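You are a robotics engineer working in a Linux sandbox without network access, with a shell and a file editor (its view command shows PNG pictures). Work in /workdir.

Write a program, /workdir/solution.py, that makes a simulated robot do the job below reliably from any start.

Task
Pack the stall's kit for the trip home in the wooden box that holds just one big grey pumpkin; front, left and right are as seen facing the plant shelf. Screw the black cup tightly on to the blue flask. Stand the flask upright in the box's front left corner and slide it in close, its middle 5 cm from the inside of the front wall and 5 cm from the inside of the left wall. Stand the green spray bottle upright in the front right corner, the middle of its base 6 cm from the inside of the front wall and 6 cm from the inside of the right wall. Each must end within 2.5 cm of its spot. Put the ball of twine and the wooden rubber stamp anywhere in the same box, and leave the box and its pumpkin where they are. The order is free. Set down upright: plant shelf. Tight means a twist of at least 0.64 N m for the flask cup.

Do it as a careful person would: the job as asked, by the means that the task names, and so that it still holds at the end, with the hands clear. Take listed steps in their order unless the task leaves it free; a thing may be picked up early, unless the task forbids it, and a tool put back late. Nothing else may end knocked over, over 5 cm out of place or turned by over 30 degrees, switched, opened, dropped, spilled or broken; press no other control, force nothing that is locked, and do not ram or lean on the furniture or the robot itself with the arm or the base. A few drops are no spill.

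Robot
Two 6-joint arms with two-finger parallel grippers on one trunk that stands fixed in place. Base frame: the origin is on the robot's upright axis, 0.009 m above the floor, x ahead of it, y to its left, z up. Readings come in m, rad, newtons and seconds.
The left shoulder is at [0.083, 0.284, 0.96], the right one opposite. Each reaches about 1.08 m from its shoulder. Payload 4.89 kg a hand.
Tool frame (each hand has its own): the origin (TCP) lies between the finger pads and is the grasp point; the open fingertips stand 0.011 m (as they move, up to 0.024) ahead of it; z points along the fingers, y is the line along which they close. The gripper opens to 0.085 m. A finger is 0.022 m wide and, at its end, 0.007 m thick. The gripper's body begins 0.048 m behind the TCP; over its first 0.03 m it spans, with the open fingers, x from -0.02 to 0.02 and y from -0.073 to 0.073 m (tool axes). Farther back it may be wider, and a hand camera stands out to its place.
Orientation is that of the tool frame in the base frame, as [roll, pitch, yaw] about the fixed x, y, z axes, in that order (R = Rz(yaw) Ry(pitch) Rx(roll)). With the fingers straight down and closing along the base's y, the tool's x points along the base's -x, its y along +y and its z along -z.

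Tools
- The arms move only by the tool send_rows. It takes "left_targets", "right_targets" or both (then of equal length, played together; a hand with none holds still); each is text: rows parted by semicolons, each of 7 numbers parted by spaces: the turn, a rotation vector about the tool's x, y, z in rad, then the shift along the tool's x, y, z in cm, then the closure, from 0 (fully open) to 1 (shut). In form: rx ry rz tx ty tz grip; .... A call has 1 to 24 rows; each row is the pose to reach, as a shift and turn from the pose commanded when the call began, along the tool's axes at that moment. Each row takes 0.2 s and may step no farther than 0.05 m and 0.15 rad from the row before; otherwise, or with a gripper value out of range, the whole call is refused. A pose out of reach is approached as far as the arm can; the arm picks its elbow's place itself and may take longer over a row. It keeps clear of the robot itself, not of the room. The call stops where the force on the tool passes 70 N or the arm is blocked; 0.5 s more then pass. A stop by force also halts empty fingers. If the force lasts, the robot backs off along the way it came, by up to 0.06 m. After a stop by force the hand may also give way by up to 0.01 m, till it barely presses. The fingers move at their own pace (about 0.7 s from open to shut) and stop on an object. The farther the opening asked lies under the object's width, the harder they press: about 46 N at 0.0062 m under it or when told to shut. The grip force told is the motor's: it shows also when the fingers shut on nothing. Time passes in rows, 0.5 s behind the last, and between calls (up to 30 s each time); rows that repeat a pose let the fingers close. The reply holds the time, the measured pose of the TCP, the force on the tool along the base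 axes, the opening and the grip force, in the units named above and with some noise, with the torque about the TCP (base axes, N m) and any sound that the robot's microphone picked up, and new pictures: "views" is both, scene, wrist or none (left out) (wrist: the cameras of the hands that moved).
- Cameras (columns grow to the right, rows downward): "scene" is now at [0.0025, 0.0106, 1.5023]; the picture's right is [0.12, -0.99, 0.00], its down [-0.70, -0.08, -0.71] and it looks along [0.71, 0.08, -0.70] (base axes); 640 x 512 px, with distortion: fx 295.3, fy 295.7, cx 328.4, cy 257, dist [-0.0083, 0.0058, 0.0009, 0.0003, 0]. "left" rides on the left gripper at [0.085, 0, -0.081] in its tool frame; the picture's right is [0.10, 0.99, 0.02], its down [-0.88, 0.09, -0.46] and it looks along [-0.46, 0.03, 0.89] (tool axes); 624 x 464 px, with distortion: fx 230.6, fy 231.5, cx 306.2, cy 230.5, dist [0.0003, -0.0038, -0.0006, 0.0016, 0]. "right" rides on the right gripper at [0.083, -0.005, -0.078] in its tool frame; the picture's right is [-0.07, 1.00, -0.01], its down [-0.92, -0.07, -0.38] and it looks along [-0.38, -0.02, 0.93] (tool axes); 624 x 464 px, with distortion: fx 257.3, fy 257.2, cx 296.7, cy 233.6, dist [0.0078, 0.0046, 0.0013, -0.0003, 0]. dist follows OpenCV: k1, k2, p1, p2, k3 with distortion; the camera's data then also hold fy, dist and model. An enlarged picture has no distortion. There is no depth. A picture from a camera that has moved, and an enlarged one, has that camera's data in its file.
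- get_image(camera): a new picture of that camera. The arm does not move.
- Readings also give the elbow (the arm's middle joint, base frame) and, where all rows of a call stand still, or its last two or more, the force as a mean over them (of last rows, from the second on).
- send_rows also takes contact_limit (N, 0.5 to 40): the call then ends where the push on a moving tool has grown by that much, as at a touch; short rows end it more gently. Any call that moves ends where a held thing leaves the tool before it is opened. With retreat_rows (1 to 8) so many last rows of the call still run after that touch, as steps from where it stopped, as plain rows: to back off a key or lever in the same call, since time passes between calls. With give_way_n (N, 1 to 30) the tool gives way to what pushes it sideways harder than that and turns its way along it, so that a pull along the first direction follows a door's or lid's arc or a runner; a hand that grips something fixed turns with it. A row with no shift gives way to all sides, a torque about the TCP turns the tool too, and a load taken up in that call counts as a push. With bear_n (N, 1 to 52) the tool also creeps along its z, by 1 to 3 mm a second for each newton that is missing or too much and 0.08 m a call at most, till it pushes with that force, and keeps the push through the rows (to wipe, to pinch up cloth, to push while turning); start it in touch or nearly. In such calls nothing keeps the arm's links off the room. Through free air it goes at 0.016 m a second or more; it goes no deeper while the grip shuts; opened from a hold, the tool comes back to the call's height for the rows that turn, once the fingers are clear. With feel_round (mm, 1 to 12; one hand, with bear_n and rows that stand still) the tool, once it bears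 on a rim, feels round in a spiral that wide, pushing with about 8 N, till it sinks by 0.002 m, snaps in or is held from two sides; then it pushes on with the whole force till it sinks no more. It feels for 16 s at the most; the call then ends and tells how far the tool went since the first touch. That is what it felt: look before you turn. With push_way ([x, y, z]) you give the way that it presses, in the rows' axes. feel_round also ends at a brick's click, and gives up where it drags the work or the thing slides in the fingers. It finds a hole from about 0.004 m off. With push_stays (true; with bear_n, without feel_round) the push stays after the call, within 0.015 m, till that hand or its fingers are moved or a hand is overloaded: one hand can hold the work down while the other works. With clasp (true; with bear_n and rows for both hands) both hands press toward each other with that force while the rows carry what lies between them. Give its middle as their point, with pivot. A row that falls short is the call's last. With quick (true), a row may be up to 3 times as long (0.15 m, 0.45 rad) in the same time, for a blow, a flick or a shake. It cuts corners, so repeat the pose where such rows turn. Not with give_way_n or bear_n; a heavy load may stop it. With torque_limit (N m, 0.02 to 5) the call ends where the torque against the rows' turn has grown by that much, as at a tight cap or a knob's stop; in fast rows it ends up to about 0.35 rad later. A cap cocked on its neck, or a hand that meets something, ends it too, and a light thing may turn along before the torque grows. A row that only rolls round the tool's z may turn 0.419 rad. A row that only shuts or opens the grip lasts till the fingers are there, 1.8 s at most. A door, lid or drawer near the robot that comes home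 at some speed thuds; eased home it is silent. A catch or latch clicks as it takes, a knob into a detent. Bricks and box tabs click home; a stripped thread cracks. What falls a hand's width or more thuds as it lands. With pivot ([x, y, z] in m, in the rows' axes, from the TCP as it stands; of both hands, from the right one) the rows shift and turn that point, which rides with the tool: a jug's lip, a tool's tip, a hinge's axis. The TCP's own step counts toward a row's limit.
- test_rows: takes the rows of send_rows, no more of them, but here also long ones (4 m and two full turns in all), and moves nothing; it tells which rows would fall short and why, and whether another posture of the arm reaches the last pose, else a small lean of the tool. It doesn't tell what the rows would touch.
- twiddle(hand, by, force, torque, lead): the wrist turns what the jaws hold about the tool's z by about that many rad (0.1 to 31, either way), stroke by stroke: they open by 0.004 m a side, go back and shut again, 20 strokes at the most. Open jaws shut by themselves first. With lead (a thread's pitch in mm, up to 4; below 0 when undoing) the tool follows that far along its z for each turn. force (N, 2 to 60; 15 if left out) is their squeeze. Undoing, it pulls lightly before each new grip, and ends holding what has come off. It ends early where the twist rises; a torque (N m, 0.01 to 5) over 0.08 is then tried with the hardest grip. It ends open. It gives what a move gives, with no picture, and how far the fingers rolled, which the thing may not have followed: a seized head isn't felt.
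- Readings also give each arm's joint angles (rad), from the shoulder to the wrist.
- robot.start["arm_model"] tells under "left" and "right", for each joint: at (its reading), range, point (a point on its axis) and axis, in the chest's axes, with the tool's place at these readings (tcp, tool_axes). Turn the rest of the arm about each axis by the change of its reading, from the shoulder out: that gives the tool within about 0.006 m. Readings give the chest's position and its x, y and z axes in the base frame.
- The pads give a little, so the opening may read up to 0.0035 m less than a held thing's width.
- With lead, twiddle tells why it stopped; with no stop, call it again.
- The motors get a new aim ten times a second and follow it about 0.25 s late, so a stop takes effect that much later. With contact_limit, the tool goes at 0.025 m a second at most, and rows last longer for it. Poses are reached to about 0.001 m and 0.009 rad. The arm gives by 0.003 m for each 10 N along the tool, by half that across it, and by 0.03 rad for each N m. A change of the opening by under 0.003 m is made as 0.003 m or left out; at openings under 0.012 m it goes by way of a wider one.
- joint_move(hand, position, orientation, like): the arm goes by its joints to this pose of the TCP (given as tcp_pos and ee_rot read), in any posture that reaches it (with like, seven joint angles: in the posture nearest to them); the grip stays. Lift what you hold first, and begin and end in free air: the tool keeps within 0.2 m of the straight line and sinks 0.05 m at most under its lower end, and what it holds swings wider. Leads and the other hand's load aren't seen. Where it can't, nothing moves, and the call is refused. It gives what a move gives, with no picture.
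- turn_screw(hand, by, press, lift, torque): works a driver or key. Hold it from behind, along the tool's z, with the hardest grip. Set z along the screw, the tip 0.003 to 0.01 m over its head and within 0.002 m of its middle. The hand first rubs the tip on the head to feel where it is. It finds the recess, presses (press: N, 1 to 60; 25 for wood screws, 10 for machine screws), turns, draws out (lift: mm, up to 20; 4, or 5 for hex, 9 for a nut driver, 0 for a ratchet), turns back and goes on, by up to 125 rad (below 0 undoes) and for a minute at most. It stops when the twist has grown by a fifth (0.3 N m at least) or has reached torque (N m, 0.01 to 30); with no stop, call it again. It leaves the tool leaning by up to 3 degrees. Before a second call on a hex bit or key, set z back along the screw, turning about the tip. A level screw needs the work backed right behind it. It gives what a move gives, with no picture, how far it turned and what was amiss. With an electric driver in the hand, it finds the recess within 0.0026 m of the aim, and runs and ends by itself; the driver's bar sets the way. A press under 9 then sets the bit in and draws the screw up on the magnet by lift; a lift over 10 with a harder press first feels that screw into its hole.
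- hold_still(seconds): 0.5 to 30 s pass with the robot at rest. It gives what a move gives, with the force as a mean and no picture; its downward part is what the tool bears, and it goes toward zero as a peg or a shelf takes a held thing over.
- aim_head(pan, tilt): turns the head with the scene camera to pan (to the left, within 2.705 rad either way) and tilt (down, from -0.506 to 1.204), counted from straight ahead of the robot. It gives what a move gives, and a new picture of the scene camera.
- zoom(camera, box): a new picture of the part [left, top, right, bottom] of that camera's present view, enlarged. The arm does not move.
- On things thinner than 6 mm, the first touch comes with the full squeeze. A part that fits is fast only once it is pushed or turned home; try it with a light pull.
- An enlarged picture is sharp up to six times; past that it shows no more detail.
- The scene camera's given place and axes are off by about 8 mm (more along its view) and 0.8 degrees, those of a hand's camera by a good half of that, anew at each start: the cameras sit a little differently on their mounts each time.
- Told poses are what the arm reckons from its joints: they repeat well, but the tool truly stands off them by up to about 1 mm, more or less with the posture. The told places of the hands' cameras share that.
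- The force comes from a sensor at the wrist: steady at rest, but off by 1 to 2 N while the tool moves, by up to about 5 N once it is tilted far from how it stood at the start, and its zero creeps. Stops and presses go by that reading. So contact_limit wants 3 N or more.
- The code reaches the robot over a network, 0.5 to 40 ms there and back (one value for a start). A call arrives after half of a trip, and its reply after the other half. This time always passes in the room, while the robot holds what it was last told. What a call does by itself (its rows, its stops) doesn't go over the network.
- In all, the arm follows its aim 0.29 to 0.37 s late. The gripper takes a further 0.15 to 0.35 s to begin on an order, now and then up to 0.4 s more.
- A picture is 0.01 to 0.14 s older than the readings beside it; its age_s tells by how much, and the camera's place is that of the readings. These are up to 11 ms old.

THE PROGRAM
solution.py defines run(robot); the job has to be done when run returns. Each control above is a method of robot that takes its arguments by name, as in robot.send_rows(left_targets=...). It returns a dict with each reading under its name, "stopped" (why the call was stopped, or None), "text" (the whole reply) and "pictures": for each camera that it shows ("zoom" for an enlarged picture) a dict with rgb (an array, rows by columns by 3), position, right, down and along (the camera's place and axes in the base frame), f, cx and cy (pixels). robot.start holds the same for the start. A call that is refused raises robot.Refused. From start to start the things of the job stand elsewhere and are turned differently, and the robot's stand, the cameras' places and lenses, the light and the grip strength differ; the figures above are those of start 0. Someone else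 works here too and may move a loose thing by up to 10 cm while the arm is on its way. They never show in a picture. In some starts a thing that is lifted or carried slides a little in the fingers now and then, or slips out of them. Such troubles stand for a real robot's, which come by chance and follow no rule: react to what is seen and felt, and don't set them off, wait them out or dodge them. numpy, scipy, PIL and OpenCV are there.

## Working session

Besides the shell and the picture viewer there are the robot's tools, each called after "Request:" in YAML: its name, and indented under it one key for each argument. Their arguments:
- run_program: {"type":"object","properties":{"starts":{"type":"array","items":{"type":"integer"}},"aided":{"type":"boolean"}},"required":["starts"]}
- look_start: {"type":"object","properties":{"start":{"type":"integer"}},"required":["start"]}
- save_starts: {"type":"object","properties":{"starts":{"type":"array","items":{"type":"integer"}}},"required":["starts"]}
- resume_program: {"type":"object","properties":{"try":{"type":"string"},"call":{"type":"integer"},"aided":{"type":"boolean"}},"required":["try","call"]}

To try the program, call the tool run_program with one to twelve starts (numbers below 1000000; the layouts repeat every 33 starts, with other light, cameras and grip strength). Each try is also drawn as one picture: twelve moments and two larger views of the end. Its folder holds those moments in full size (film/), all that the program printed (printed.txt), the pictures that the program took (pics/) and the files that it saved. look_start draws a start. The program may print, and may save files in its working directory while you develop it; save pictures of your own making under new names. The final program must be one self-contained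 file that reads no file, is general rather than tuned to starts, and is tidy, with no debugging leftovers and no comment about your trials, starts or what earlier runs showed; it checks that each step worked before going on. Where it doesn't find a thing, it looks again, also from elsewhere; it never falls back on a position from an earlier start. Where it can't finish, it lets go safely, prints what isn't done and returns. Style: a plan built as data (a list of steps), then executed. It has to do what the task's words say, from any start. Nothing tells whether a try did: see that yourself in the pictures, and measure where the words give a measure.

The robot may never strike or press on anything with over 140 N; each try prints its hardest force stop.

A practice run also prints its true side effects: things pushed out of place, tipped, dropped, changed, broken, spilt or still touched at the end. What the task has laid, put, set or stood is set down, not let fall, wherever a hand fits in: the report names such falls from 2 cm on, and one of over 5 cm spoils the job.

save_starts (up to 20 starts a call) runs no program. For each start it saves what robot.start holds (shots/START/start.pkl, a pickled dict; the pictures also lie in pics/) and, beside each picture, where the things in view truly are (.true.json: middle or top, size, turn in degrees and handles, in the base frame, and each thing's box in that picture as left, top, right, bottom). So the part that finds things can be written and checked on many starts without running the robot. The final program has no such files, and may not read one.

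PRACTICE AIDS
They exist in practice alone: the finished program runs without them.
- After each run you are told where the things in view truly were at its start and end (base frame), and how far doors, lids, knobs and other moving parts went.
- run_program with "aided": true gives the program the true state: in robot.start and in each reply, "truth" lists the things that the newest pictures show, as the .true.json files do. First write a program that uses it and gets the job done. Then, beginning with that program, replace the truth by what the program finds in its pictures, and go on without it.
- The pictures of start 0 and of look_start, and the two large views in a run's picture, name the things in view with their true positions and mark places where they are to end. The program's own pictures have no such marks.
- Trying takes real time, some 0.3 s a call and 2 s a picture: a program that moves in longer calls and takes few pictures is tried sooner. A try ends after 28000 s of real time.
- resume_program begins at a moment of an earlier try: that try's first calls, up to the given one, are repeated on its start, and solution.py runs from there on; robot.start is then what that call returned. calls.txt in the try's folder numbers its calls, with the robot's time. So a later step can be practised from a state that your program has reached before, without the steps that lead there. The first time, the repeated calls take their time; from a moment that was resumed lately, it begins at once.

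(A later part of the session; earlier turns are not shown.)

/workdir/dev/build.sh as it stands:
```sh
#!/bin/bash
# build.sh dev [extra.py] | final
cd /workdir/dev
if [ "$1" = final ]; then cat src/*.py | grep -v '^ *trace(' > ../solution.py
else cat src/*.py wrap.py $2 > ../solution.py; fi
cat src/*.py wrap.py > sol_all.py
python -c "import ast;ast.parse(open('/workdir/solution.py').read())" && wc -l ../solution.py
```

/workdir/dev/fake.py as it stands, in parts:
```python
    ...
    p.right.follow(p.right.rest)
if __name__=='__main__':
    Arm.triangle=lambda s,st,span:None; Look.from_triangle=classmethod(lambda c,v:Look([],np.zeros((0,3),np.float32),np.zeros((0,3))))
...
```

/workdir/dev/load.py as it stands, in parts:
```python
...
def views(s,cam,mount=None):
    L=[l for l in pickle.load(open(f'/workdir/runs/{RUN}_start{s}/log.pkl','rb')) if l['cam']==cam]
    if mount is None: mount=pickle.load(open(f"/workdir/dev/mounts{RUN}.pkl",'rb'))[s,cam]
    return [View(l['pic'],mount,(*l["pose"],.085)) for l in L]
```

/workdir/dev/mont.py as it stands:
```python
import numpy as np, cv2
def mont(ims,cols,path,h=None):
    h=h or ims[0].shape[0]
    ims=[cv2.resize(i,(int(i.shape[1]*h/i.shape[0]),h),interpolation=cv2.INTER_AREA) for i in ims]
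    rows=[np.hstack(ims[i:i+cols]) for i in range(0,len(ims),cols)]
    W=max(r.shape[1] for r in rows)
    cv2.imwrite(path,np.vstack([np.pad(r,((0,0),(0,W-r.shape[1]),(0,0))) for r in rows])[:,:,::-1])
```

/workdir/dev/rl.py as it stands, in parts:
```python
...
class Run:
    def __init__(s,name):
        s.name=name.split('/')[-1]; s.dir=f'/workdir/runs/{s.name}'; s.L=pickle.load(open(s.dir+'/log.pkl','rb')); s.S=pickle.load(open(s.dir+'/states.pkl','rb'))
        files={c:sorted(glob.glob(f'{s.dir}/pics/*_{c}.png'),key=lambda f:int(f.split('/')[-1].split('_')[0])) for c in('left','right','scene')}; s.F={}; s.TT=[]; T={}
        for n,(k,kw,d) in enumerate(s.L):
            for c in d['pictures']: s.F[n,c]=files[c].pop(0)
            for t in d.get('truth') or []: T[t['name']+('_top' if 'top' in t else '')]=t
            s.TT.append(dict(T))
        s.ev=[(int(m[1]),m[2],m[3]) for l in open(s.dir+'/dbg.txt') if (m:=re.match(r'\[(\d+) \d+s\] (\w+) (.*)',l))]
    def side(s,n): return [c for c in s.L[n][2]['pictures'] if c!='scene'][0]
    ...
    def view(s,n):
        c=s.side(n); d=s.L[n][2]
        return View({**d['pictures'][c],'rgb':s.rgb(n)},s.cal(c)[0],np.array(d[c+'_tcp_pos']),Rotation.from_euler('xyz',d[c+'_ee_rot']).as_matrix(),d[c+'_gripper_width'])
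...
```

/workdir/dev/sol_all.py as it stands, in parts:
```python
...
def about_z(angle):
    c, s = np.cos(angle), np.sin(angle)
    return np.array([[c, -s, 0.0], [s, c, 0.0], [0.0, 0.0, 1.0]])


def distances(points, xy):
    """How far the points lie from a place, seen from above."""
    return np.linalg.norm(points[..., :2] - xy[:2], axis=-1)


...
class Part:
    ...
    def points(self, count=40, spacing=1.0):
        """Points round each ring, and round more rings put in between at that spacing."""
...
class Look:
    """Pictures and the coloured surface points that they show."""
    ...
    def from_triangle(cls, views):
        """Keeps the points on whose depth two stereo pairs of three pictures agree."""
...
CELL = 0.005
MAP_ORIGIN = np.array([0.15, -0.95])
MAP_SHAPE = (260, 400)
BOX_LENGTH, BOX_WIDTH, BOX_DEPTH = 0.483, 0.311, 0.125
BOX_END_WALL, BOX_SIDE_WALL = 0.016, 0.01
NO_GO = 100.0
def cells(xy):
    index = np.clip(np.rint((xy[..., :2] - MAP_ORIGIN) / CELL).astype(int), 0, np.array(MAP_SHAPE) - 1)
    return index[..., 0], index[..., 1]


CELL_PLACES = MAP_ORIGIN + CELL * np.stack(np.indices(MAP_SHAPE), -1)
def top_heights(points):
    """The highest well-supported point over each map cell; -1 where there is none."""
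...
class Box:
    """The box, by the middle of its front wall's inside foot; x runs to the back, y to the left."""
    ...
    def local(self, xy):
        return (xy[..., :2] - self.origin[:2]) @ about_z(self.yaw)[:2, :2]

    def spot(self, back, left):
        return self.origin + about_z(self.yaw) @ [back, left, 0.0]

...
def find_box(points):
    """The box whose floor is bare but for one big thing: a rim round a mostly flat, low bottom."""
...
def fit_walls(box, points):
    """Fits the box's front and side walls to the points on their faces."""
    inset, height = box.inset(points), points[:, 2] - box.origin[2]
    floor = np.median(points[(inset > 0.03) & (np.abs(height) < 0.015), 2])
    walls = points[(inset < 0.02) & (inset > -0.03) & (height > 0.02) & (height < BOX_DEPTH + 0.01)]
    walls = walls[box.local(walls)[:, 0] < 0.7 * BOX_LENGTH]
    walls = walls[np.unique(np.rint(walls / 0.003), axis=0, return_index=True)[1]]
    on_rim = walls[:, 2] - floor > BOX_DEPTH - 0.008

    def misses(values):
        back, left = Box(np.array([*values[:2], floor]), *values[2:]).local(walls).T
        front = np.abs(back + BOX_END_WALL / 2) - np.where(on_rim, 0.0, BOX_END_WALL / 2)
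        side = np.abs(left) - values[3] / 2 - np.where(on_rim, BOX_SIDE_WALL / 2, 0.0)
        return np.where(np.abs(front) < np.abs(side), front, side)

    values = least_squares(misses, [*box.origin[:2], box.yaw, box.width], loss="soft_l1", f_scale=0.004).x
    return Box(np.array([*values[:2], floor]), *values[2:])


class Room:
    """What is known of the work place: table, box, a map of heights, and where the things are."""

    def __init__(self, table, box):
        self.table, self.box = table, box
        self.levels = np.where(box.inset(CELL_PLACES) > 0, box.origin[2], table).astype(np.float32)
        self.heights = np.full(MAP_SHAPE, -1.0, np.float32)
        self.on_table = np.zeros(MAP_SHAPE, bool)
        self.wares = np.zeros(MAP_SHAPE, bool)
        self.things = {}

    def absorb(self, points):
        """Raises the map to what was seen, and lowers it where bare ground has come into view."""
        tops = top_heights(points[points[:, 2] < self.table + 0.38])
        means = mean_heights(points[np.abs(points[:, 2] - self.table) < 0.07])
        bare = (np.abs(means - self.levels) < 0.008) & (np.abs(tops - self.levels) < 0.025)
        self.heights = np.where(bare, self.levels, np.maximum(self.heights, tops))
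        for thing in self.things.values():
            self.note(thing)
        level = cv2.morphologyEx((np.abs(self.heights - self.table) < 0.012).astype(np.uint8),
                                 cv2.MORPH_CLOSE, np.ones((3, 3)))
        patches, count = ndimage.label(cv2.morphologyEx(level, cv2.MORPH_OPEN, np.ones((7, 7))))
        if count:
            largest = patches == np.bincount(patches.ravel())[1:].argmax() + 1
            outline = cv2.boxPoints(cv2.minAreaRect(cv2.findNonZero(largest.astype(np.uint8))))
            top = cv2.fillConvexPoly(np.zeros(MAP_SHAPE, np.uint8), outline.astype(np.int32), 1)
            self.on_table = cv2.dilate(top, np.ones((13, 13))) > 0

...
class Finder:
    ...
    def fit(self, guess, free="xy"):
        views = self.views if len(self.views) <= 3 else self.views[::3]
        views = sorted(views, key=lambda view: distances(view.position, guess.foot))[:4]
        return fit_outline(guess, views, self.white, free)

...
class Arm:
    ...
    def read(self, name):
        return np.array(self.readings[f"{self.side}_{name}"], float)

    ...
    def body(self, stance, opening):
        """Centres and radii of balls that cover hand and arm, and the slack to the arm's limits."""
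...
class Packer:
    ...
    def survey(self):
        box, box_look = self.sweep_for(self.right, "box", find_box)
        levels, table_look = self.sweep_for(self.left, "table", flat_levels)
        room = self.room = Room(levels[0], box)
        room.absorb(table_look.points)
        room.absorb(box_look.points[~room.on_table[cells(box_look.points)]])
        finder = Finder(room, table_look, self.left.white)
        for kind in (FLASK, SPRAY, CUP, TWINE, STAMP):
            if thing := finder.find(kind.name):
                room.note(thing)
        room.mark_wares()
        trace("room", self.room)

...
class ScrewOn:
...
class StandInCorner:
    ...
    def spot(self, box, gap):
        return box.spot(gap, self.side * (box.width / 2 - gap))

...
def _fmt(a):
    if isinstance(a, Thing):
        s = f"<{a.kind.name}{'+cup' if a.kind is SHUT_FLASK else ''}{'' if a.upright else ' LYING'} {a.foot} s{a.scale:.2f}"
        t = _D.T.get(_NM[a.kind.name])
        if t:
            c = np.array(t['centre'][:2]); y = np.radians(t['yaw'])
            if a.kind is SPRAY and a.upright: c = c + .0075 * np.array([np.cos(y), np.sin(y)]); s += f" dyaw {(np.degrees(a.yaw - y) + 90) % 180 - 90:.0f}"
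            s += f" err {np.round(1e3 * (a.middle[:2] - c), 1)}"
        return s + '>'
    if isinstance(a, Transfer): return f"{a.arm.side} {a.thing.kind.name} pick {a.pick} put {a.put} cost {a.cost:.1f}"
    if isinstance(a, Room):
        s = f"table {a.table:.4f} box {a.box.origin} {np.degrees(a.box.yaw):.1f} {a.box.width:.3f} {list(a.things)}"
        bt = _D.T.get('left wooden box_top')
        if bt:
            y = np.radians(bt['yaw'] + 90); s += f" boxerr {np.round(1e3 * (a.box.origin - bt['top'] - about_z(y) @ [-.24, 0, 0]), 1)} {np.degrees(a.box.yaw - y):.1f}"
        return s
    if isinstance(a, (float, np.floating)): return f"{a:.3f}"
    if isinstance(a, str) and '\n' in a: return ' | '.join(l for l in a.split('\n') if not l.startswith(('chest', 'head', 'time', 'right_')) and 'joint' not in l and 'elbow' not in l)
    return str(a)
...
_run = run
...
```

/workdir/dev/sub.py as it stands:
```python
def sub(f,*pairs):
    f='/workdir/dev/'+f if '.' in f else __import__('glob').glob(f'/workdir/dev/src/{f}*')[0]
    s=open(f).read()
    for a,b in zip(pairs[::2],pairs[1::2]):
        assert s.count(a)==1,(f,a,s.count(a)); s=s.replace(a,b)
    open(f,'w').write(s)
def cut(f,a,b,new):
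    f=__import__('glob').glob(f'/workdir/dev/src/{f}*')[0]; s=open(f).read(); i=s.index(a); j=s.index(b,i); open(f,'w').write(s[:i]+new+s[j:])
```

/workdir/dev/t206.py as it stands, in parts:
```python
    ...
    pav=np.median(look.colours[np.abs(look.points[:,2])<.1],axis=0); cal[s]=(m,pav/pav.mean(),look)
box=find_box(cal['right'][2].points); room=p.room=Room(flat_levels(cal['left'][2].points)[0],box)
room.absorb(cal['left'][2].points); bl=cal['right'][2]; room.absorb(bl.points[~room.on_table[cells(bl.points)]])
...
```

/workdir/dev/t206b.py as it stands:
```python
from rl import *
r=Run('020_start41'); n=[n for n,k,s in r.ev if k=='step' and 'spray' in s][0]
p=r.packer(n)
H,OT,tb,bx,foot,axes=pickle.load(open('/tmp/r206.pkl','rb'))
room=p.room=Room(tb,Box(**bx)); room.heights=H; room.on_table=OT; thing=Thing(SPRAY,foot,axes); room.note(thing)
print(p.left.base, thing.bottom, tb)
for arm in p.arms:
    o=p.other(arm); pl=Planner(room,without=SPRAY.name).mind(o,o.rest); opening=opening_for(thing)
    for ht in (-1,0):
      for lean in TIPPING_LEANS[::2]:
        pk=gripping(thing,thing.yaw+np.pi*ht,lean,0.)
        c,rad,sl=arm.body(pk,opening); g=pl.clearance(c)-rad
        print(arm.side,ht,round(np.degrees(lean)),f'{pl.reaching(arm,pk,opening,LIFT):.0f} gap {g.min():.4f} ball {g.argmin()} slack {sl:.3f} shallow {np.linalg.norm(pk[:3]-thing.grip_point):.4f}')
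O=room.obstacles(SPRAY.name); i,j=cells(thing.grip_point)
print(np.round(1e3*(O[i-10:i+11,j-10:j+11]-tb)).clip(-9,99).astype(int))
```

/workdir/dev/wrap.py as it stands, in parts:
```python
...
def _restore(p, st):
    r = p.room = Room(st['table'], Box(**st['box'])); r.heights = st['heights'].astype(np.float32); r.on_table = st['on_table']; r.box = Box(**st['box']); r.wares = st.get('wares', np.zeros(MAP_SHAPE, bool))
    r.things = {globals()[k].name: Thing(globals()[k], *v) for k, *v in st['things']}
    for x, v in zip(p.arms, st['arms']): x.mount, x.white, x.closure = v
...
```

```bash
cd /workdir/dev; cat >> t206b.py <<'E'
im=cv2.applyColorMap(np.clip((O-tb+.05)/.4*255,0,255).astype(np.uint8),cv2.COLORMAP_TURBO)
im=cv2.resize(im,None,fx=3,fy=3,interpolation=0); im=cv2.copyMakeBorder(im,150,0,0,0,0)
for a in p.arms:
  for c,rd in zip(*a.body(a.rest,.085)[:2]):
    q=(c[:2]-MAP_ORIGIN)/CELL*3; cv2.circle(im,(int(q[1]),int(q[0])+150),int(rd/CELL*3),(255,255,255))
cv2.imwrite('a.jpg',im[::-1,::-1][200:])
E
python t206b.py >/dev/null
```

```text
(no output)
```

View /workdir/dev/a.jpg

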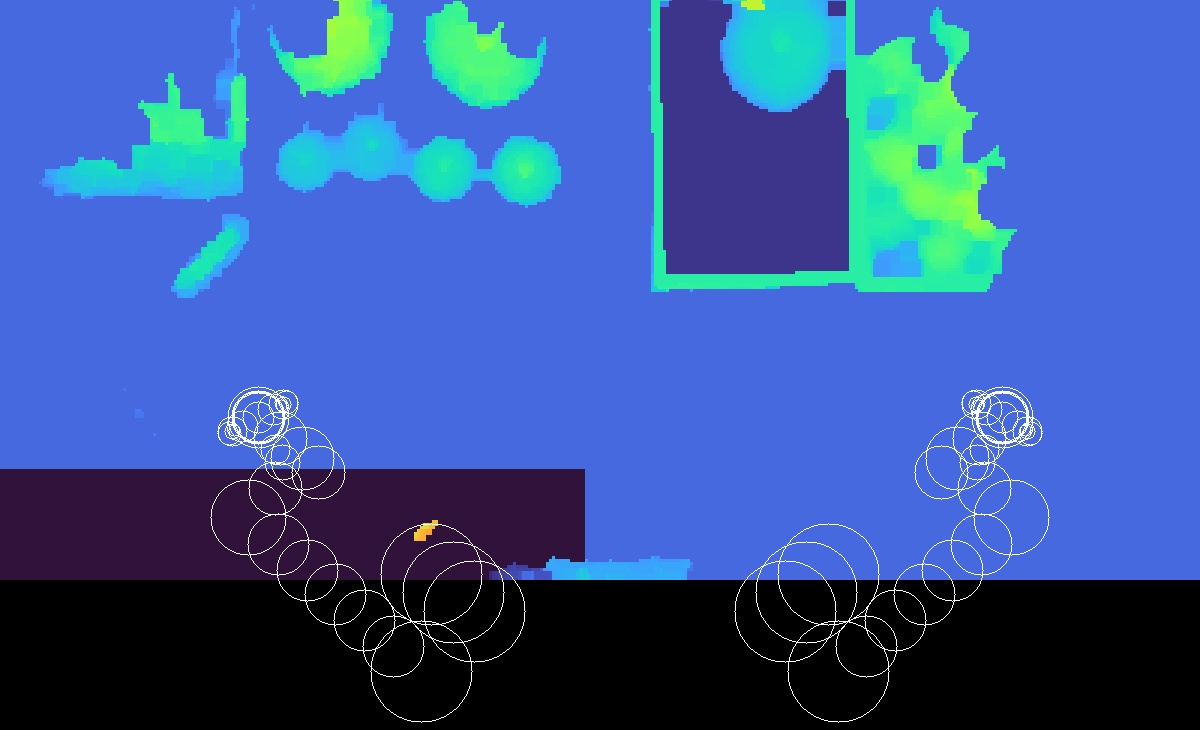

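```bash
cd /workdir/dev; cat > boxpts.py <<'E'
# caches the points of the box sweep of each logged run
from rl import *
from multiprocessing import Pool
os.makedirs('/tmp/bp',exist_ok=True)
def one(f):
    nm=f.split('/')[-1]; out=f'/tmp/bp/{nm}.pkl'
    if os.path.exists(out): return
    try:
        cv2.setNumThreads(1)
        r=Run(f); bt=r.TT[-1].get('left wooden box'); ns=[n for n,k,s in r.ev if k=='sweep' and s.startswith('right')]
        if not bt or not ns: return
        idx=[n for (n,c) in r.F if c=='right' and 0<n<=ns[0]]
        if len(idx)!=15: return
        V=[r.view(n) for n in idx]; looks=[Look.from_triangle(V[k:k+3]) for k in range(0,15,3)]
        pickle.dump(([l.points[(l.points[:,2]>.4)] for l in looks],[l.views[0].position for l in looks],bt),open(out,'wb'))
    except Exception as e: print(nm,repr(e))
if __name__=='__main__':
    fs={}
    for f in sorted(glob.glob('/workdir/runs/0*')):
        if os.path.exists(f+'/states.pkl') and int(f.split('/')[-1][:3])>=9 and 'sweep right' in open(f+'/dbg.txt').read(2000): fs[f.split('start')[-1]]=f
    print(len(fs),os.cpu_count())
    with Pool(4) as P: P.map(one,list(fs.values()),1)
E
NOW=1 timeout 560 python boxpts.py; ls /tmp/bp | wc -l; du -sh /tmp/bp
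```

```text
44 2
44
304M	/tmp/bp
```

```bash
cd /workdir/dev; cat > boxev.py <<'E'
from rl import *
def truebox(bt):
    y=np.radians(bt['yaw']+90); return Box(np.array([*bt['centre'][:2],bt['foot_top_z'][0]+.009])+about_z(y)@[-bt['size'][1]/2+.016,0,0],y,.311)
def load(f):
    P,C,bt=pickle.load(open(f,'rb')); return P,C,bt,truebox(bt)
def err(b,tb):
    e=[tb.local(b.spot(g,s*(b.width/2-g)))-[g,s*(tb.width/2-g)] for g,s in((.05,1),(.06,-1))]
    return 1e3*np.ravel(e)
if __name__=='__main__':
    E=[]
    for f in sorted(glob.glob('/tmp/bp/*')):
        P,C,bt,tb=load(f); b=find_box(np.concatenate(P)); E.append(err(b,tb))
        if np.abs(E[-1]).max()>float(sys.argv[1]): print(f[8:-4],E[-1].round(0),bt['size'],round(1e3*(b.origin[2]-tb.origin[2])))
    print(np.mean(E,0),np.std(E,0),np.abs(E).max(0))
E
python boxev.py 6; cat > boxplot.py <<'E'
from boxev import *
rows=[]
for nm in sys.argv[1:]:
    P,C,bt,tb=load(glob.glob(f'/tmp/bp/*start{nm}.pkl')[0]); ims=[]
    for p,c in zip(P,C):
        q=tb.local(p); k=(np.abs(q[:,1])<.12)&(np.abs(q[:,0])<.05); h=p[:,2]-tb.origin[2]
        H=np.histogram2d(-h[k],q[k,0],[np.arange(-.15,.0201,.001),np.arange(-.05,.0501,.001)])[0]
        im=cv2.cvtColor(cv2.resize(np.clip(60*np.log1p(H),0,255).astype(np.uint8),None,fx=2,fy=2,interpolation=0),8)
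        cv2.rectangle(im,(100-32,300-250),(100,300),(0,0,255)); cv2.putText(im,f'{nm} cam {tb.local(c)[0]:.2f}',(5,15),0,.5,(0,255,0)); ims.append(im)
    rows.append(np.hstack(ims))
cv2.imwrite('a.png',np.vstack(rows))
E
python boxplot.py 200 35 41
```

```text
021_start37 [ 6. -2. 10. -2.] [0.331, 0.515, 0.134] 2
023_start200 [17.  2. 17.  0.] [0.331, 0.515, 0.134] 1
[ 2.614 -0.806  2.687 -1.458] [2.53  1.252 2.827 1.523] [16.601  3.235 16.692  5.67 ]
```

View /workdir/dev/a.png

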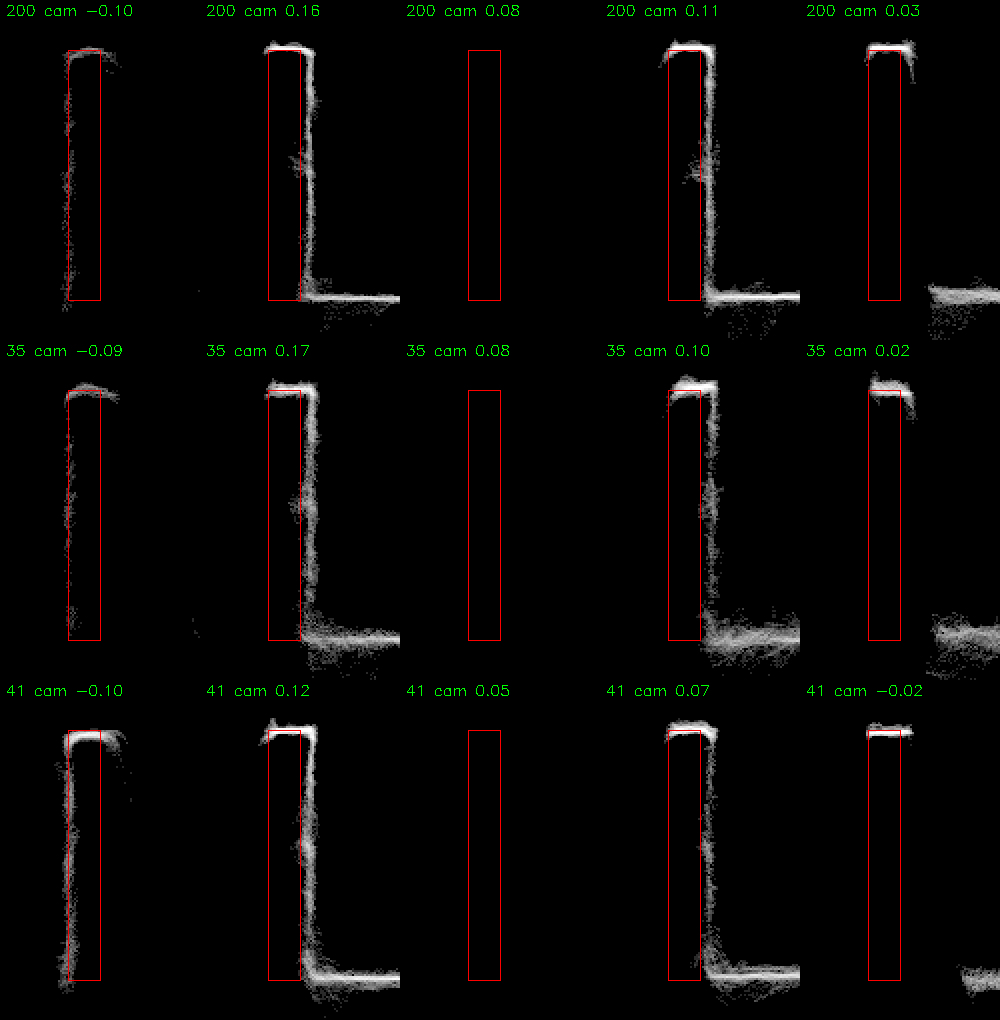

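```bash
cd /workdir/dev; python - <<'E'
from sub import *
sub('40','BOX_LENGTH, BOX_WIDTH, BOX_DEPTH = 0.483, 0.311, 0.125','BOX_LENGTH, BOX_WIDTH, BOX_DEPTH = 0.475, 0.311, 0.125',
 'BOX_END_WALL, BOX_SIDE_WALL = 0.016, 0.01','BOX_END_WALL, BOX_SIDE_WALL = 0.02, 0.01',
 '''    """Fits the box's front and side walls to the points on their faces."""''','''    """Fits the box's front and side walls to the points on their faces and rims.

    A face may be a wall's inside or its outside, so the fit is begun from several places.
    """''',
 '(inset < 0.02) & (inset > -0.03)','(inset < 0.025) & (inset > -0.035)',
 '''    values = least_squares(misses, [*box.origin[:2], box.yaw, box.width], loss="soft_l1", f_scale=0.004).x
''','''    fits = [least_squares(misses, [*box.spot(back, 0.0)[:2], box.yaw, box.width], loss="soft_l1", f_scale=0.004)
            for back in (-BOX_END_WALL, 0.0, BOX_END_WALL)]
    values = min(fits, key=lambda fit: fit.cost).x
''')
sub('boxev.py','+.016','+.02')
E
python boxev.py 4
```

```text
018_start51 [ 2. -2.  2. -5.] [0.331, 0.515, 0.134] 0
019_start27 [-1. -1. -0. -5.] [0.331, 0.515, 0.134] -1
021_start37 [ 5. -2.  9. -3.] [0.331, 0.515, 0.134] 2
021_start45 [ 1. -1. -0. -5.] [0.331, 0.515, 0.134] -2
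[ 0.805 -0.711  0.734 -1.608] [1.092 1.252 1.554 1.54 ] [5.498 3.111 9.12  5.485]
```

```bash
cd /workdir/dev; python - <<'E'
from boxev import *
P,C,bt,tb=load(glob.glob('/tmp/bp/*start37.pkl')[0]); b=find_box(np.concatenate(P)); print(b,tb)
ims=[]
for p in P:
    q=tb.local(p); h=p[:,2]-tb.origin[2]; k=(h>.02)&(h<.115)
    H=np.histogram2d(-q[k,0],-q[k,1],[np.arange(-.3,.05,.0015),np.arange(-.19,.19,.0015)])[0]
    im=cv2.cvtColor(np.clip(60*np.log1p(H),0,255).astype(np.uint8),8)
    for bb,col in((tb,(0,0,255)),(b,(0,255,0))):
        c=np.array([tb.local(bb.spot(x,y*bb.width/2)) for x,y in((.4,1),(0,1),(0,-1),(.4,-1))])
        cv2.polylines(im,[np.column_stack([(.19-c[:,1])/.0015,(.3-c[:,0])/.0015]).astype(np.int32)],False,col)
    ims.append(im)
cv2.imwrite('a.png',np.hstack(ims))
E
grep sweep ../runs/021_start37/dbg.txt
```

```text
Box(origin=array([ 0.697, -0.204,  0.725]), yaw=np.float64(0.10523726105725584), width=np.float64(0.31161528578947706)) Box(origin=array([ 0.689, -0.202,  0.723]), yaw=np.float64(0.08726646259971647), width=0.311)
[21 44s] sweep right [ 0.006 -0.002  0.005  0.005  0.002  0.003] [1.01 0.98 1.01]
[46 102s] sweep left [ 0.     0.003  0.008  0.003 -0.004  0.001] [1.038 0.992 0.97 ]
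```

View /workdir/dev/a.png

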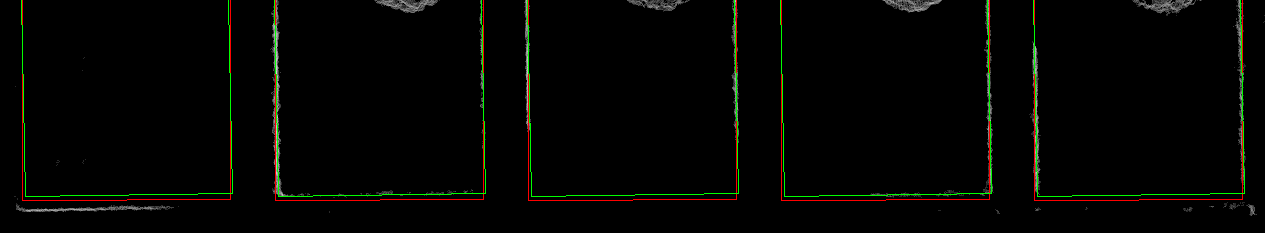

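```bash
cd /workdir/dev; python - <<'E'
from rl import *
for f in sorted(glob.glob('/tmp/bp/*')):
    r=Run(f[8:-4]); B=[(n,T['left wooden box']['centre'],T['left wooden box']['yaw']) for n,T in enumerate(r.TT) if 'left wooden box' in T]
    ch=[b for a,b in zip(B,B[1:]) if np.abs(np.subtract(a[1],b[1])).max()>.0015]
    if ch: print(r.name,B[0],ch)
E
python - <<'E'
import sys; sys.path.insert(0,'/workdir/dev')
from sub import *
sub('40','''    """What is known of the work place: table, box, a map of heights, and where the things are."""

    def __init__(self, table, box):
        self.table, self.box = table, box
''','''    """What is known of the work place: table, box, a map of heights, and where the things are.

    What is seen close round the bases of the arms is the robot itself, and stays off the map.
    """

    def __init__(self, table, box, bases):
        self.table, self.box = table, box
        self.robot = np.any([distances(CELL_PLACES, base) < 0.25 for base in bases], axis=0)
''','''        tops = top_heights(points[points[:, 2] < self.table + 0.38])
''','''        tops = top_heights(points[(points[:, 2] < self.table + 0.38) & ~self.robot[cells(points)]])
''')
sub('80','Room(levels[0], box)','Room(levels[0], box, [arm.base for arm in self.arms])')
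sub('wrap.py',"Room(st['table'], Box(**st['box']))","Room(st['table'], Box(**st['box']), [a.base for a in p.arms])")
sub('t206.py',"points)[0],box)","points)[0],box,[a.base for a in p.arms])")
E
cd /workdir/dev; python t206.py
```

```text
021_start37 (0, [0.932, -0.178, 0.781], -84.0) [(174, [0.926, -0.181, 0.781], -85.0)]
247_right None
252_right None
256_right (array([0.497, 0.319, 0.792]), array([-0.397,  0.914,  0.088]), array([0.917, 0.391, 0.074]), array([0.438, 0.454, 0.805]))
    [np.float64(8.141095162924714), np.float64(14.743748663156833)]
260_right (array([0.501, 0.322, 0.796]), array([-0.428,  0.903, -0.037]), array([0.902, 0.43 , 0.034]), array([0.438, 0.455, 0.79 ]))
    [np.float64(11.091609216541356), np.float64(174.99349665092822)]
267_right None
271_right None
276_right None
280_right (array([0.501, 0.321, 0.796]), array([-0.434,  0.9  , -0.041]), array([0.899, 0.435, 0.044]), array([0.437, 0.455, 0.79 ]))
    [np.float64(11.269823066242902), np.float64(176.36153124121276)]
```

```bash
cd /workdir; grep -v '^    cand' runs/021_start37/dbg.txt | awk '/^\[1[0-9][0-9] /{p=1} /^\[18[0-9] /{p=0} p' | cut -c1-200 | tail -42; cat dev/inj.py; cat dev/mkres.py
```

```text
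[212 563s] slide 0.000
   TRUE plant mister [0.763, -0.283, 0.999] -> [0.734, -0.26, 0.92] tilt 19 yaw -93.0
   TRUE plant mister [0.734, -0.26, 0.92] -> [0.744, -0.299, 0.841] tilt 12 yaw -92.0
   TRUE plant mister [0.744, -0.299, 0.841] -> [0.762, -0.288, 0.839] tilt 6 yaw -93.0
[216 571s] note INJ 5
[216 571s] mishap injected
   TRUE plant mister [0.764, -0.285, 0.838] -> [0.747, -0.273, 0.837] tilt 5 yaw -92.0
   TRUE plant mister [0.747, -0.273, 0.837] -> [0.754, -0.279, 0.836] tilt 1 yaw -92.0
[218 575s] look spray bottle right [ 0.734 -0.303  1.085  1.571  0.     0.   ] 0.005
[222 583s] found <spray bottle [ 0.755 -0.286  0.725] s1.00 dyaw -0 err [-0.1 -0.7]>
[222 583s] costs 0.162 414.727
[222 583s] transfer right spray bottle pick [ 0.755 -0.286  0.935  1.536  0.     0.   ] put [ 0.764 -0.294  0.933  1.571  0.     0.   ] cost 0.2
[227 593s] close <spray bottle [ 0.754 -0.285  0.725] s1.00 dyaw 0 err [-0.2  0.3]>
[227 593s] blocked 0
[230 602s] hold right 0.024 48.7 [0.5 0.2 0.3]
   TRUE plant mister [0.755, -0.278, 0.836] -> [0.755, -0.28, 0.885] tilt 1 yaw -92.0
[231 605s] hold right 0.024 49.0 [-0.1  0.  -6. ]
[231 605s] slide 0.000
   TRUE plant mister [0.755, -0.28, 0.885] -> [0.763, -0.286, 0.883] tilt 0 yaw -90.0
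[232 608s] hold right 0.024 49.2 [-0.2 -0.1 -5.1]
[232 608s] slide 0.000
   TRUE plant mister [0.763, -0.286, 0.883] -> [0.765, -0.287, 0.859] tilt 0 yaw -90.0
   TRUE plant mister [0.765, -0.287, 0.859] -> [0.765, -0.288, 0.836] tilt 1 yaw -90.0
[234 613s] down True [ 0.    -0.     0.003  0.002  0.    -0.004] [-0.2  0.2 -5. ]
   plant mister: [0.765, -0.288, 0.836] yaw -90.0 tilt 1;
[237 616s] look spray bottle right [ 0.765 -0.33   1.085  1.571  0.     0.   ] 0.006
[241 624s] found <spray bottle [ 0.766 -0.296  0.725] s1.00 dyaw 0 err [ 0.1 -0.4]>
[241 624s] step draw the hands clear
[242 631s] step stand the flask in the front left corner
[242 631s] look flask right [ 0.709 -0.081  1.085 -0.524  0.     0.   ] 0.009
[246 641s] found <flask+cup [ 0.728 -0.094  0.725] s1.00 err [-0.3  0.3]>
[246 641s] step put the ball of twine in the box
[246 641s] look ball of twine right [ 0.815 -0.139  1.085  0.262  0.2    0.   ] 0.160
[250 651s] found <ball of twine [ 0.872 -0.124  0.725] s1.02 err [ 0.4 -0. ]>
[250 651s] step put the rubber stamp in the box
[250 651s] look rubber stamp right [ 0.83  -0.227  1.085 -0.262  0.2    0.   ] 0.121
[254 660s] found <rubber stamp [ 0.891 -0.242  0.725] s1.00 err [2.1 0.7]>
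[254 660s] step stand the spray bottle in the front right corner
[254 660s] look spray bottle right [ 0.732 -0.287  1.085 -0.262  0.     0.   ] 0.006
[258 668s] found <spray bottle [ 0.766 -0.297  0.725] s1.00 dyaw 0 err [-0.1 -1.7]>
[258 668s] step draw the hands clear
END calls 259 time 674 cpu 75

def _experiment(robot):
    rng = np.random.default_rng(int(1e4 * robot.start['left_tcp_pos'][0]))
    todo = {['flask', 'spray bottle', 'spray bottle'][rng.integers(3)], 'rubber stamp'}
    orig = Packer.set_down
    def set_down(p, stance, slide_to=None):
        t = p.carrying; name = t.thing.kind.name; arm = t.arm; boxed = p.room.box.inset(stance) > 0
        if name in todo and (boxed or name == 'rubber stamp'):
            todo.discard(name)
            h = rng.uniform(.07, .13) if boxed else .05; a = rng.uniform(0, 2 * np.pi); tilt = rng.uniform(.3, .45) if name != 'rubber stamp' else 1.0
            s0 = shifted(stance, h * UP)
            for _ in range(30):
                a = rng.uniform(0, 2 * np.pi); s = s0 + [0, 0, 0, 0, tilt * np.cos(a), tilt * np.sin(a)]; s = shifted(s, t.carried(s0).foot - t.carried(s).foot)
                if Planner(p.room, without=name).strain(arm, s, JAW) < NO_GO: break
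            else: s = s0
            arm.follow(s, step=.008, contact_limit=6); arm.grip(min(JAW, t.thing.grip_width + .02)); arm.grip(0.0)
            _D.proxy.get_image(camera='scene'); trace('note', 'INJ', _D.T[_NM[name]]['tilt'])
            raise Mishap('injected')
        return orig(p, stance, slide_to)
    Packer.set_down = set_down
    _run(robot)
# mkres.py RUN CALL [body.py] : writes /tmp/res.py, an experiment that restores the packer's state and goes on with the plan
import sys,pickle,zlib,base64
S=pickle.load(open(f'/workdir/runs/{sys.argv[1]}/states.pkl','rb')); n=max(k for k in S if k<=int(sys.argv[2])); print('state',n)
b=base64.b64encode(zlib.compress(pickle.dumps(S[n]),9)).decode()
body=open(sys.argv[3]).read() if len(sys.argv)>3 else '''
def _pre(p): p.cup_tight = True; ScrewOn.advance = lambda s, p: True
'''
open('/tmp/res.py','w').write(f'''
def _experiment(robot):
    import zlib, base64
    def survey(p):
        _restore(p, _pk.loads(zlib.decompress(base64.b64decode("{b}"))))
        for a in p.arms: a.closure = min(1, max(0, 1 - a.opening / JAW))
        _pre(p)
    Packer.survey = survey
    _run(robot)
'''+body)
```

```bash
cd /workdir; grep -v '^    cand' runs/021_start37/dbg.txt | grep -B2 -A4 'INJ' | cut -c1-200 | head -30;  python - <<'E'
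import sys; sys.path.insert(0,'dev')
from rl import *
r=Run('021_start37')
for n in range(150,178):
    k,kw,d=r.L[n]; print(n,k,np.round(d['right_tcp_pos'],3),np.round(d['right_force']),np.round(d['left_tcp_pos'],2),[t.get('centre') for t in d.get('truth') or [] if t['name']=='left wooden box' and 'centre' in t],(d.get('stopped') or '')[:40])
E
```

```text
   TRUE rubber stamp [0.874, -0.248, 0.883] -> [0.86, -0.252, 0.843] tilt 55 yaw -156.0
   TRUE rubber stamp [0.86, -0.252, 0.843] -> [0.867, -0.257, 0.762] tilt 0 yaw -160.0
[172 462s] note INJ 0
[172 462s] mishap injected
   TRUE flask cup [0.733, -0.094, 0.955] -> [0.728, -0.094, 0.955] tilt 0 yaw -99.0
   TRUE vacuum flask [0.733, -0.094, 0.85] -> [0.728, -0.094, 0.85] tilt 0 yaw -98.0
   TRUE twine ball [0.877, -0.122, 0.758] -> [0.872, -0.124, 0.758] tilt 0 yaw -65.0
--
   TRUE plant mister [0.734, -0.26, 0.92] -> [0.744, -0.299, 0.841] tilt 12 yaw -92.0
   TRUE plant mister [0.744, -0.299, 0.841] -> [0.762, -0.288, 0.839] tilt 6 yaw -93.0
[216 571s] note INJ 5
[216 571s] mishap injected
   TRUE plant mister [0.764, -0.285, 0.838] -> [0.747, -0.273, 0.837] tilt 5 yaw -92.0
   TRUE plant mister [0.747, -0.273, 0.837] -> [0.754, -0.279, 0.836] tilt 1 yaw -92.0
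[218 575s] look spray bottle right [ 0.734 -0.303  1.085  1.571  0.     0.   ] 0.005
150 send_rows [ 0.847 -0.186  1.085] [0. 0. 0.] [0.42 0.62 1.2 ] [[0.932, -0.178, 0.781]] 
151 send_rows [ 0.816 -0.154  1.085] [ 0. -0. -0.] [0.42 0.62 1.2 ] [[0.932, -0.178, 0.781]] 
152 send_rows [ 0.858 -0.143  1.094] [-0.  0.  0.] [0.42 0.62 1.2 ] [[0.932, -0.178, 0.781]] 
153 send_rows [0.466 0.173 1.085] [ 0. -0. -0.] [0.42 0.62 1.2 ] [[0.932, -0.178, 0.781]] 
154 send_rows [0.483 0.157 1.085] [-0.  0.  0.] [0.42 0.62 1.2 ] [[0.932, -0.178, 0.781]] 
155 send_rows [0.451 0.189 1.085] [ 0. -0.  0.] [0.42 0.62 1.2 ] [[0.932, -0.178, 0.781]] 
156 send_rows [0.439 0.145 1.085] [-0. -0. -0.] [0.42 0.62 1.2 ] [[0.932, -0.178, 0.781]] 
157 send_rows [0.439 0.145 1.085] [ 0.  0. -0.] [0.42 0.62 1.2 ] [[0.932, -0.178, 0.781]] 
158 send_rows [0.505 0.208 0.897] [ 0. -0. -0.] [0.42 0.62 1.2 ] [[0.932, -0.178, 0.781]] 
159 send_rows [0.511 0.197 0.897] [ 0.  0. -0.] [0.42 0.62 1.2 ] [[0.932, -0.178, 0.781]] 
160 send_rows [0.498 0.22  0.898] [ 0. -0.  0.] [0.42 0.62 1.2 ] [[0.932, -0.178, 0.781]] 
161 send_rows [0.486 0.197 0.897] [ 0.  0. -0.] [0.42 0.62 1.2 ] [[0.932, -0.178, 0.781]] 
162 send_rows [0.505 0.207 0.898] [-0. -0. -0.] [0.42 0.62 1.2 ] [[0.932, -0.178, 0.781]] 
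163 send_rows [0.505 0.209 0.812] [ 0. -0.  0.] [0.42 0.62 1.2 ] [[0.932, -0.178, 0.781]] 
164 send_rows [0.505 0.209 0.813] [0. 0. 1.] [0.42 0.62 1.2 ] [[0.932, -0.178, 0.781]] 
165 send_rows [0.505 0.208 0.862] [ 0.  0. -0.] [0.42 0.62 1.2 ] [[0.932, -0.178, 0.781]] 
166 send_rows [ 0.733 -0.044  1.09 ] [-0. -0. -0.] [0.42 0.62 1.2 ] [[0.932, -0.178, 0.781]] 
167 send_rows [ 0.889 -0.244  0.947] [-0.  0. -0.] [0.42 0.62 1.2 ] [[0.932, -0.178, 0.781]] 
168 send_rows [ 0.866 -0.249  0.899] [ 0.  0. -1.] [0.42 0.62 1.2 ] [[0.932, -0.178, 0.781]] 
169 send_rows [ 0.844 -0.255  0.854] [ 1.  1. -1.] [0.42 0.62 1.2 ] [[0.932, -0.178, 0.781]] 
170 send_rows [ 0.844 -0.255  0.854] [ 1.  1. -1.] [0.42 0.62 1.2 ] [[0.932, -0.178, 0.781]] 
171 send_rows [ 0.844 -0.255  0.854] [ 1.  1. -1.] [0.42 0.62 1.2 ] [[0.932, -0.178, 0.781]] Traceback (most recent call last):
  File "<stdin>", line 5, in <module>
KeyError: 'right_tcp_pos'
```

```bash
cd /workdir/dev; cat > /tmp/x206.py <<'E'

def _experiment(robot):
    def done(s, p): p.cup_tight = True; return True
    ScrewOn.advance = done
    _run(robot)
E
./build.sh dev /tmp/x206.py
```

```text
1972 ../solution.py
```

Request:
resume_program:
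  try: "022_start206"
  call: 239
  aided: true

```text
start 206: the program ran to its end; ended at 1069 s after 158 calls; force stops 0; side effects: none; picture: runs/024_start206/film.png
truly, at the start (base frame, m): flask cup middle [0.508, 0.296, 0.8], turned -89.0 degrees; vacuum flask middle [0.544, 0.184, 0.893], turned 74.0 degrees; left wooden box top [0.895, -0.211, 0.736], turned -89.0 degrees; plant mister middle [0.555, 0.448, 0.879], turned -89.0 degrees; twine ball middle [0.721, 0.288, 0.804], turned -174.0 degrees; left wooden box middle [0.897, -0.21, 0.794], turned -89.0 degrees; rubber stamp middle [0.713, 0.191, 0.806], turned -149.0 degrees; plant mister trigger middle [0.554, 0.479, 0.947], turned to -0.0 degrees (shut 0.0, open 20.0)
truly, at the end (base frame, m): flask cup middle [0.707, -0.111, 0.968], turned -94.0 degrees; vacuum flask middle [0.707, -0.111, 0.862], turned 70.0 degrees; left wooden box top [0.895, -0.211, 0.736], turned -89.0 degrees; plant mister middle [0.731, -0.304, 0.848], turned -150.0 degrees; twine ball middle [0.847, -0.152, 0.773], turned -147.0 degrees; left wooden box middle [0.897, -0.21, 0.794], turned -89.0 degrees; rubber stamp middle [0.85, -0.271, 0.775], turned -164.0 degrees
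truly, parts that move: plant mister trigger turns from 0 (shut) to 20 (open) degrees: -0 at the start, -0 to -0 on the way, -0 at the end; shop scale tare button slides from 0 (shut) to 2 (open) mm: -0 at the start, -0 to -0 on the way, -0 at the end
```

```bash
cd /workdir; python dev/summ.py 024 | cut -c1-300 | grep -v '^ *$'; cd dev; ./build.sh final; awk 'length>120' ../solution.py; grep -n 'trace\|open(' ../solution.py; python -m pyflakes ../solution.py 2>&1 | head; diff solution_022.py ../solution.py
```

```text
== 024_start206 flask [ 3.8 -1.7] spray [7.8 1.2]
   NOTfound[67] NOTfound[72] NOTfound[76] NOTfound[80] NOTfound[84] NOTfound[88] |96 l:bottle c11.0 l-56 err[-8.  -7.2] dz-4 slid[20 28 33 33 33] tilt3 |118 r:bottle c1.1 l30 err[-2.5 -0.4] dz3
   END calls 158 time 1069 cpu 51
1873 ../solution.py
python3.13: No module named pyflakes
410,411c410,411
< BOX_LENGTH, BOX_WIDTH, BOX_DEPTH = 0.483, 0.311, 0.125
< BOX_END_WALL, BOX_SIDE_WALL = 0.016, 0.01
---
> BOX_LENGTH, BOX_WIDTH, BOX_DEPTH = 0.475, 0.311, 0.125
> BOX_END_WALL, BOX_SIDE_WALL = 0.02, 0.01
494c494,497
<     """Fits the box's front and side walls to the points on their faces."""
---
>     """Fits the box's front and side walls to the points on their faces and rims.
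> 
>     A face may be a wall's inside or its outside, so the fit is begun from several places.
>     """
497c500
<     walls = points[(inset < 0.02) & (inset > -0.03) & (height > 0.02) & (height < BOX_DEPTH + 0.01)]
---
>     walls = points[(inset < 0.025) & (inset > -0.035) & (height > 0.02) & (height < BOX_DEPTH + 0.01)]
508c511,513
<     values = least_squares(misses, [*box.origin[:2], box.yaw, box.width], loss="soft_l1", f_scale=0.004).x
---
>     fits = [least_squares(misses, [*box.spot(back, 0.0)[:2], box.yaw, box.width], loss="soft_l1", f_scale=0.004)
>             for back in (-BOX_END_WALL, 0.0, BOX_END_WALL)]
>     values = min(fits, key=lambda fit: fit.cost).x
513c518,521
<     """What is known of the work place: table, box, a map of heights, and where the things are."""
---
>     """What is known of the work place: table, box, a map of heights, and where the things are.
> 
>     What is seen close round the bases of the arms is the robot itself, and stays off the map.
>     """
515c523
<     def __init__(self, table, box):
---
>     def __init__(self, table, box, bases):
516a525
>         self.robot = np.any([distances(CELL_PLACES, base) < 0.25 for base in bases], axis=0)
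525c534
<         tops = top_heights(points[points[:, 2] < self.table + 0.38])
---
>         tops = top_heights(points[(points[:, 2] < self.table + 0.38) & ~self.robot[cells(points)]])
1420c1429
<         room = self.room = Room(levels[0], box)
---
>         room = self.room = Room(levels[0], box, [arm.base for arm in self.arms])
```

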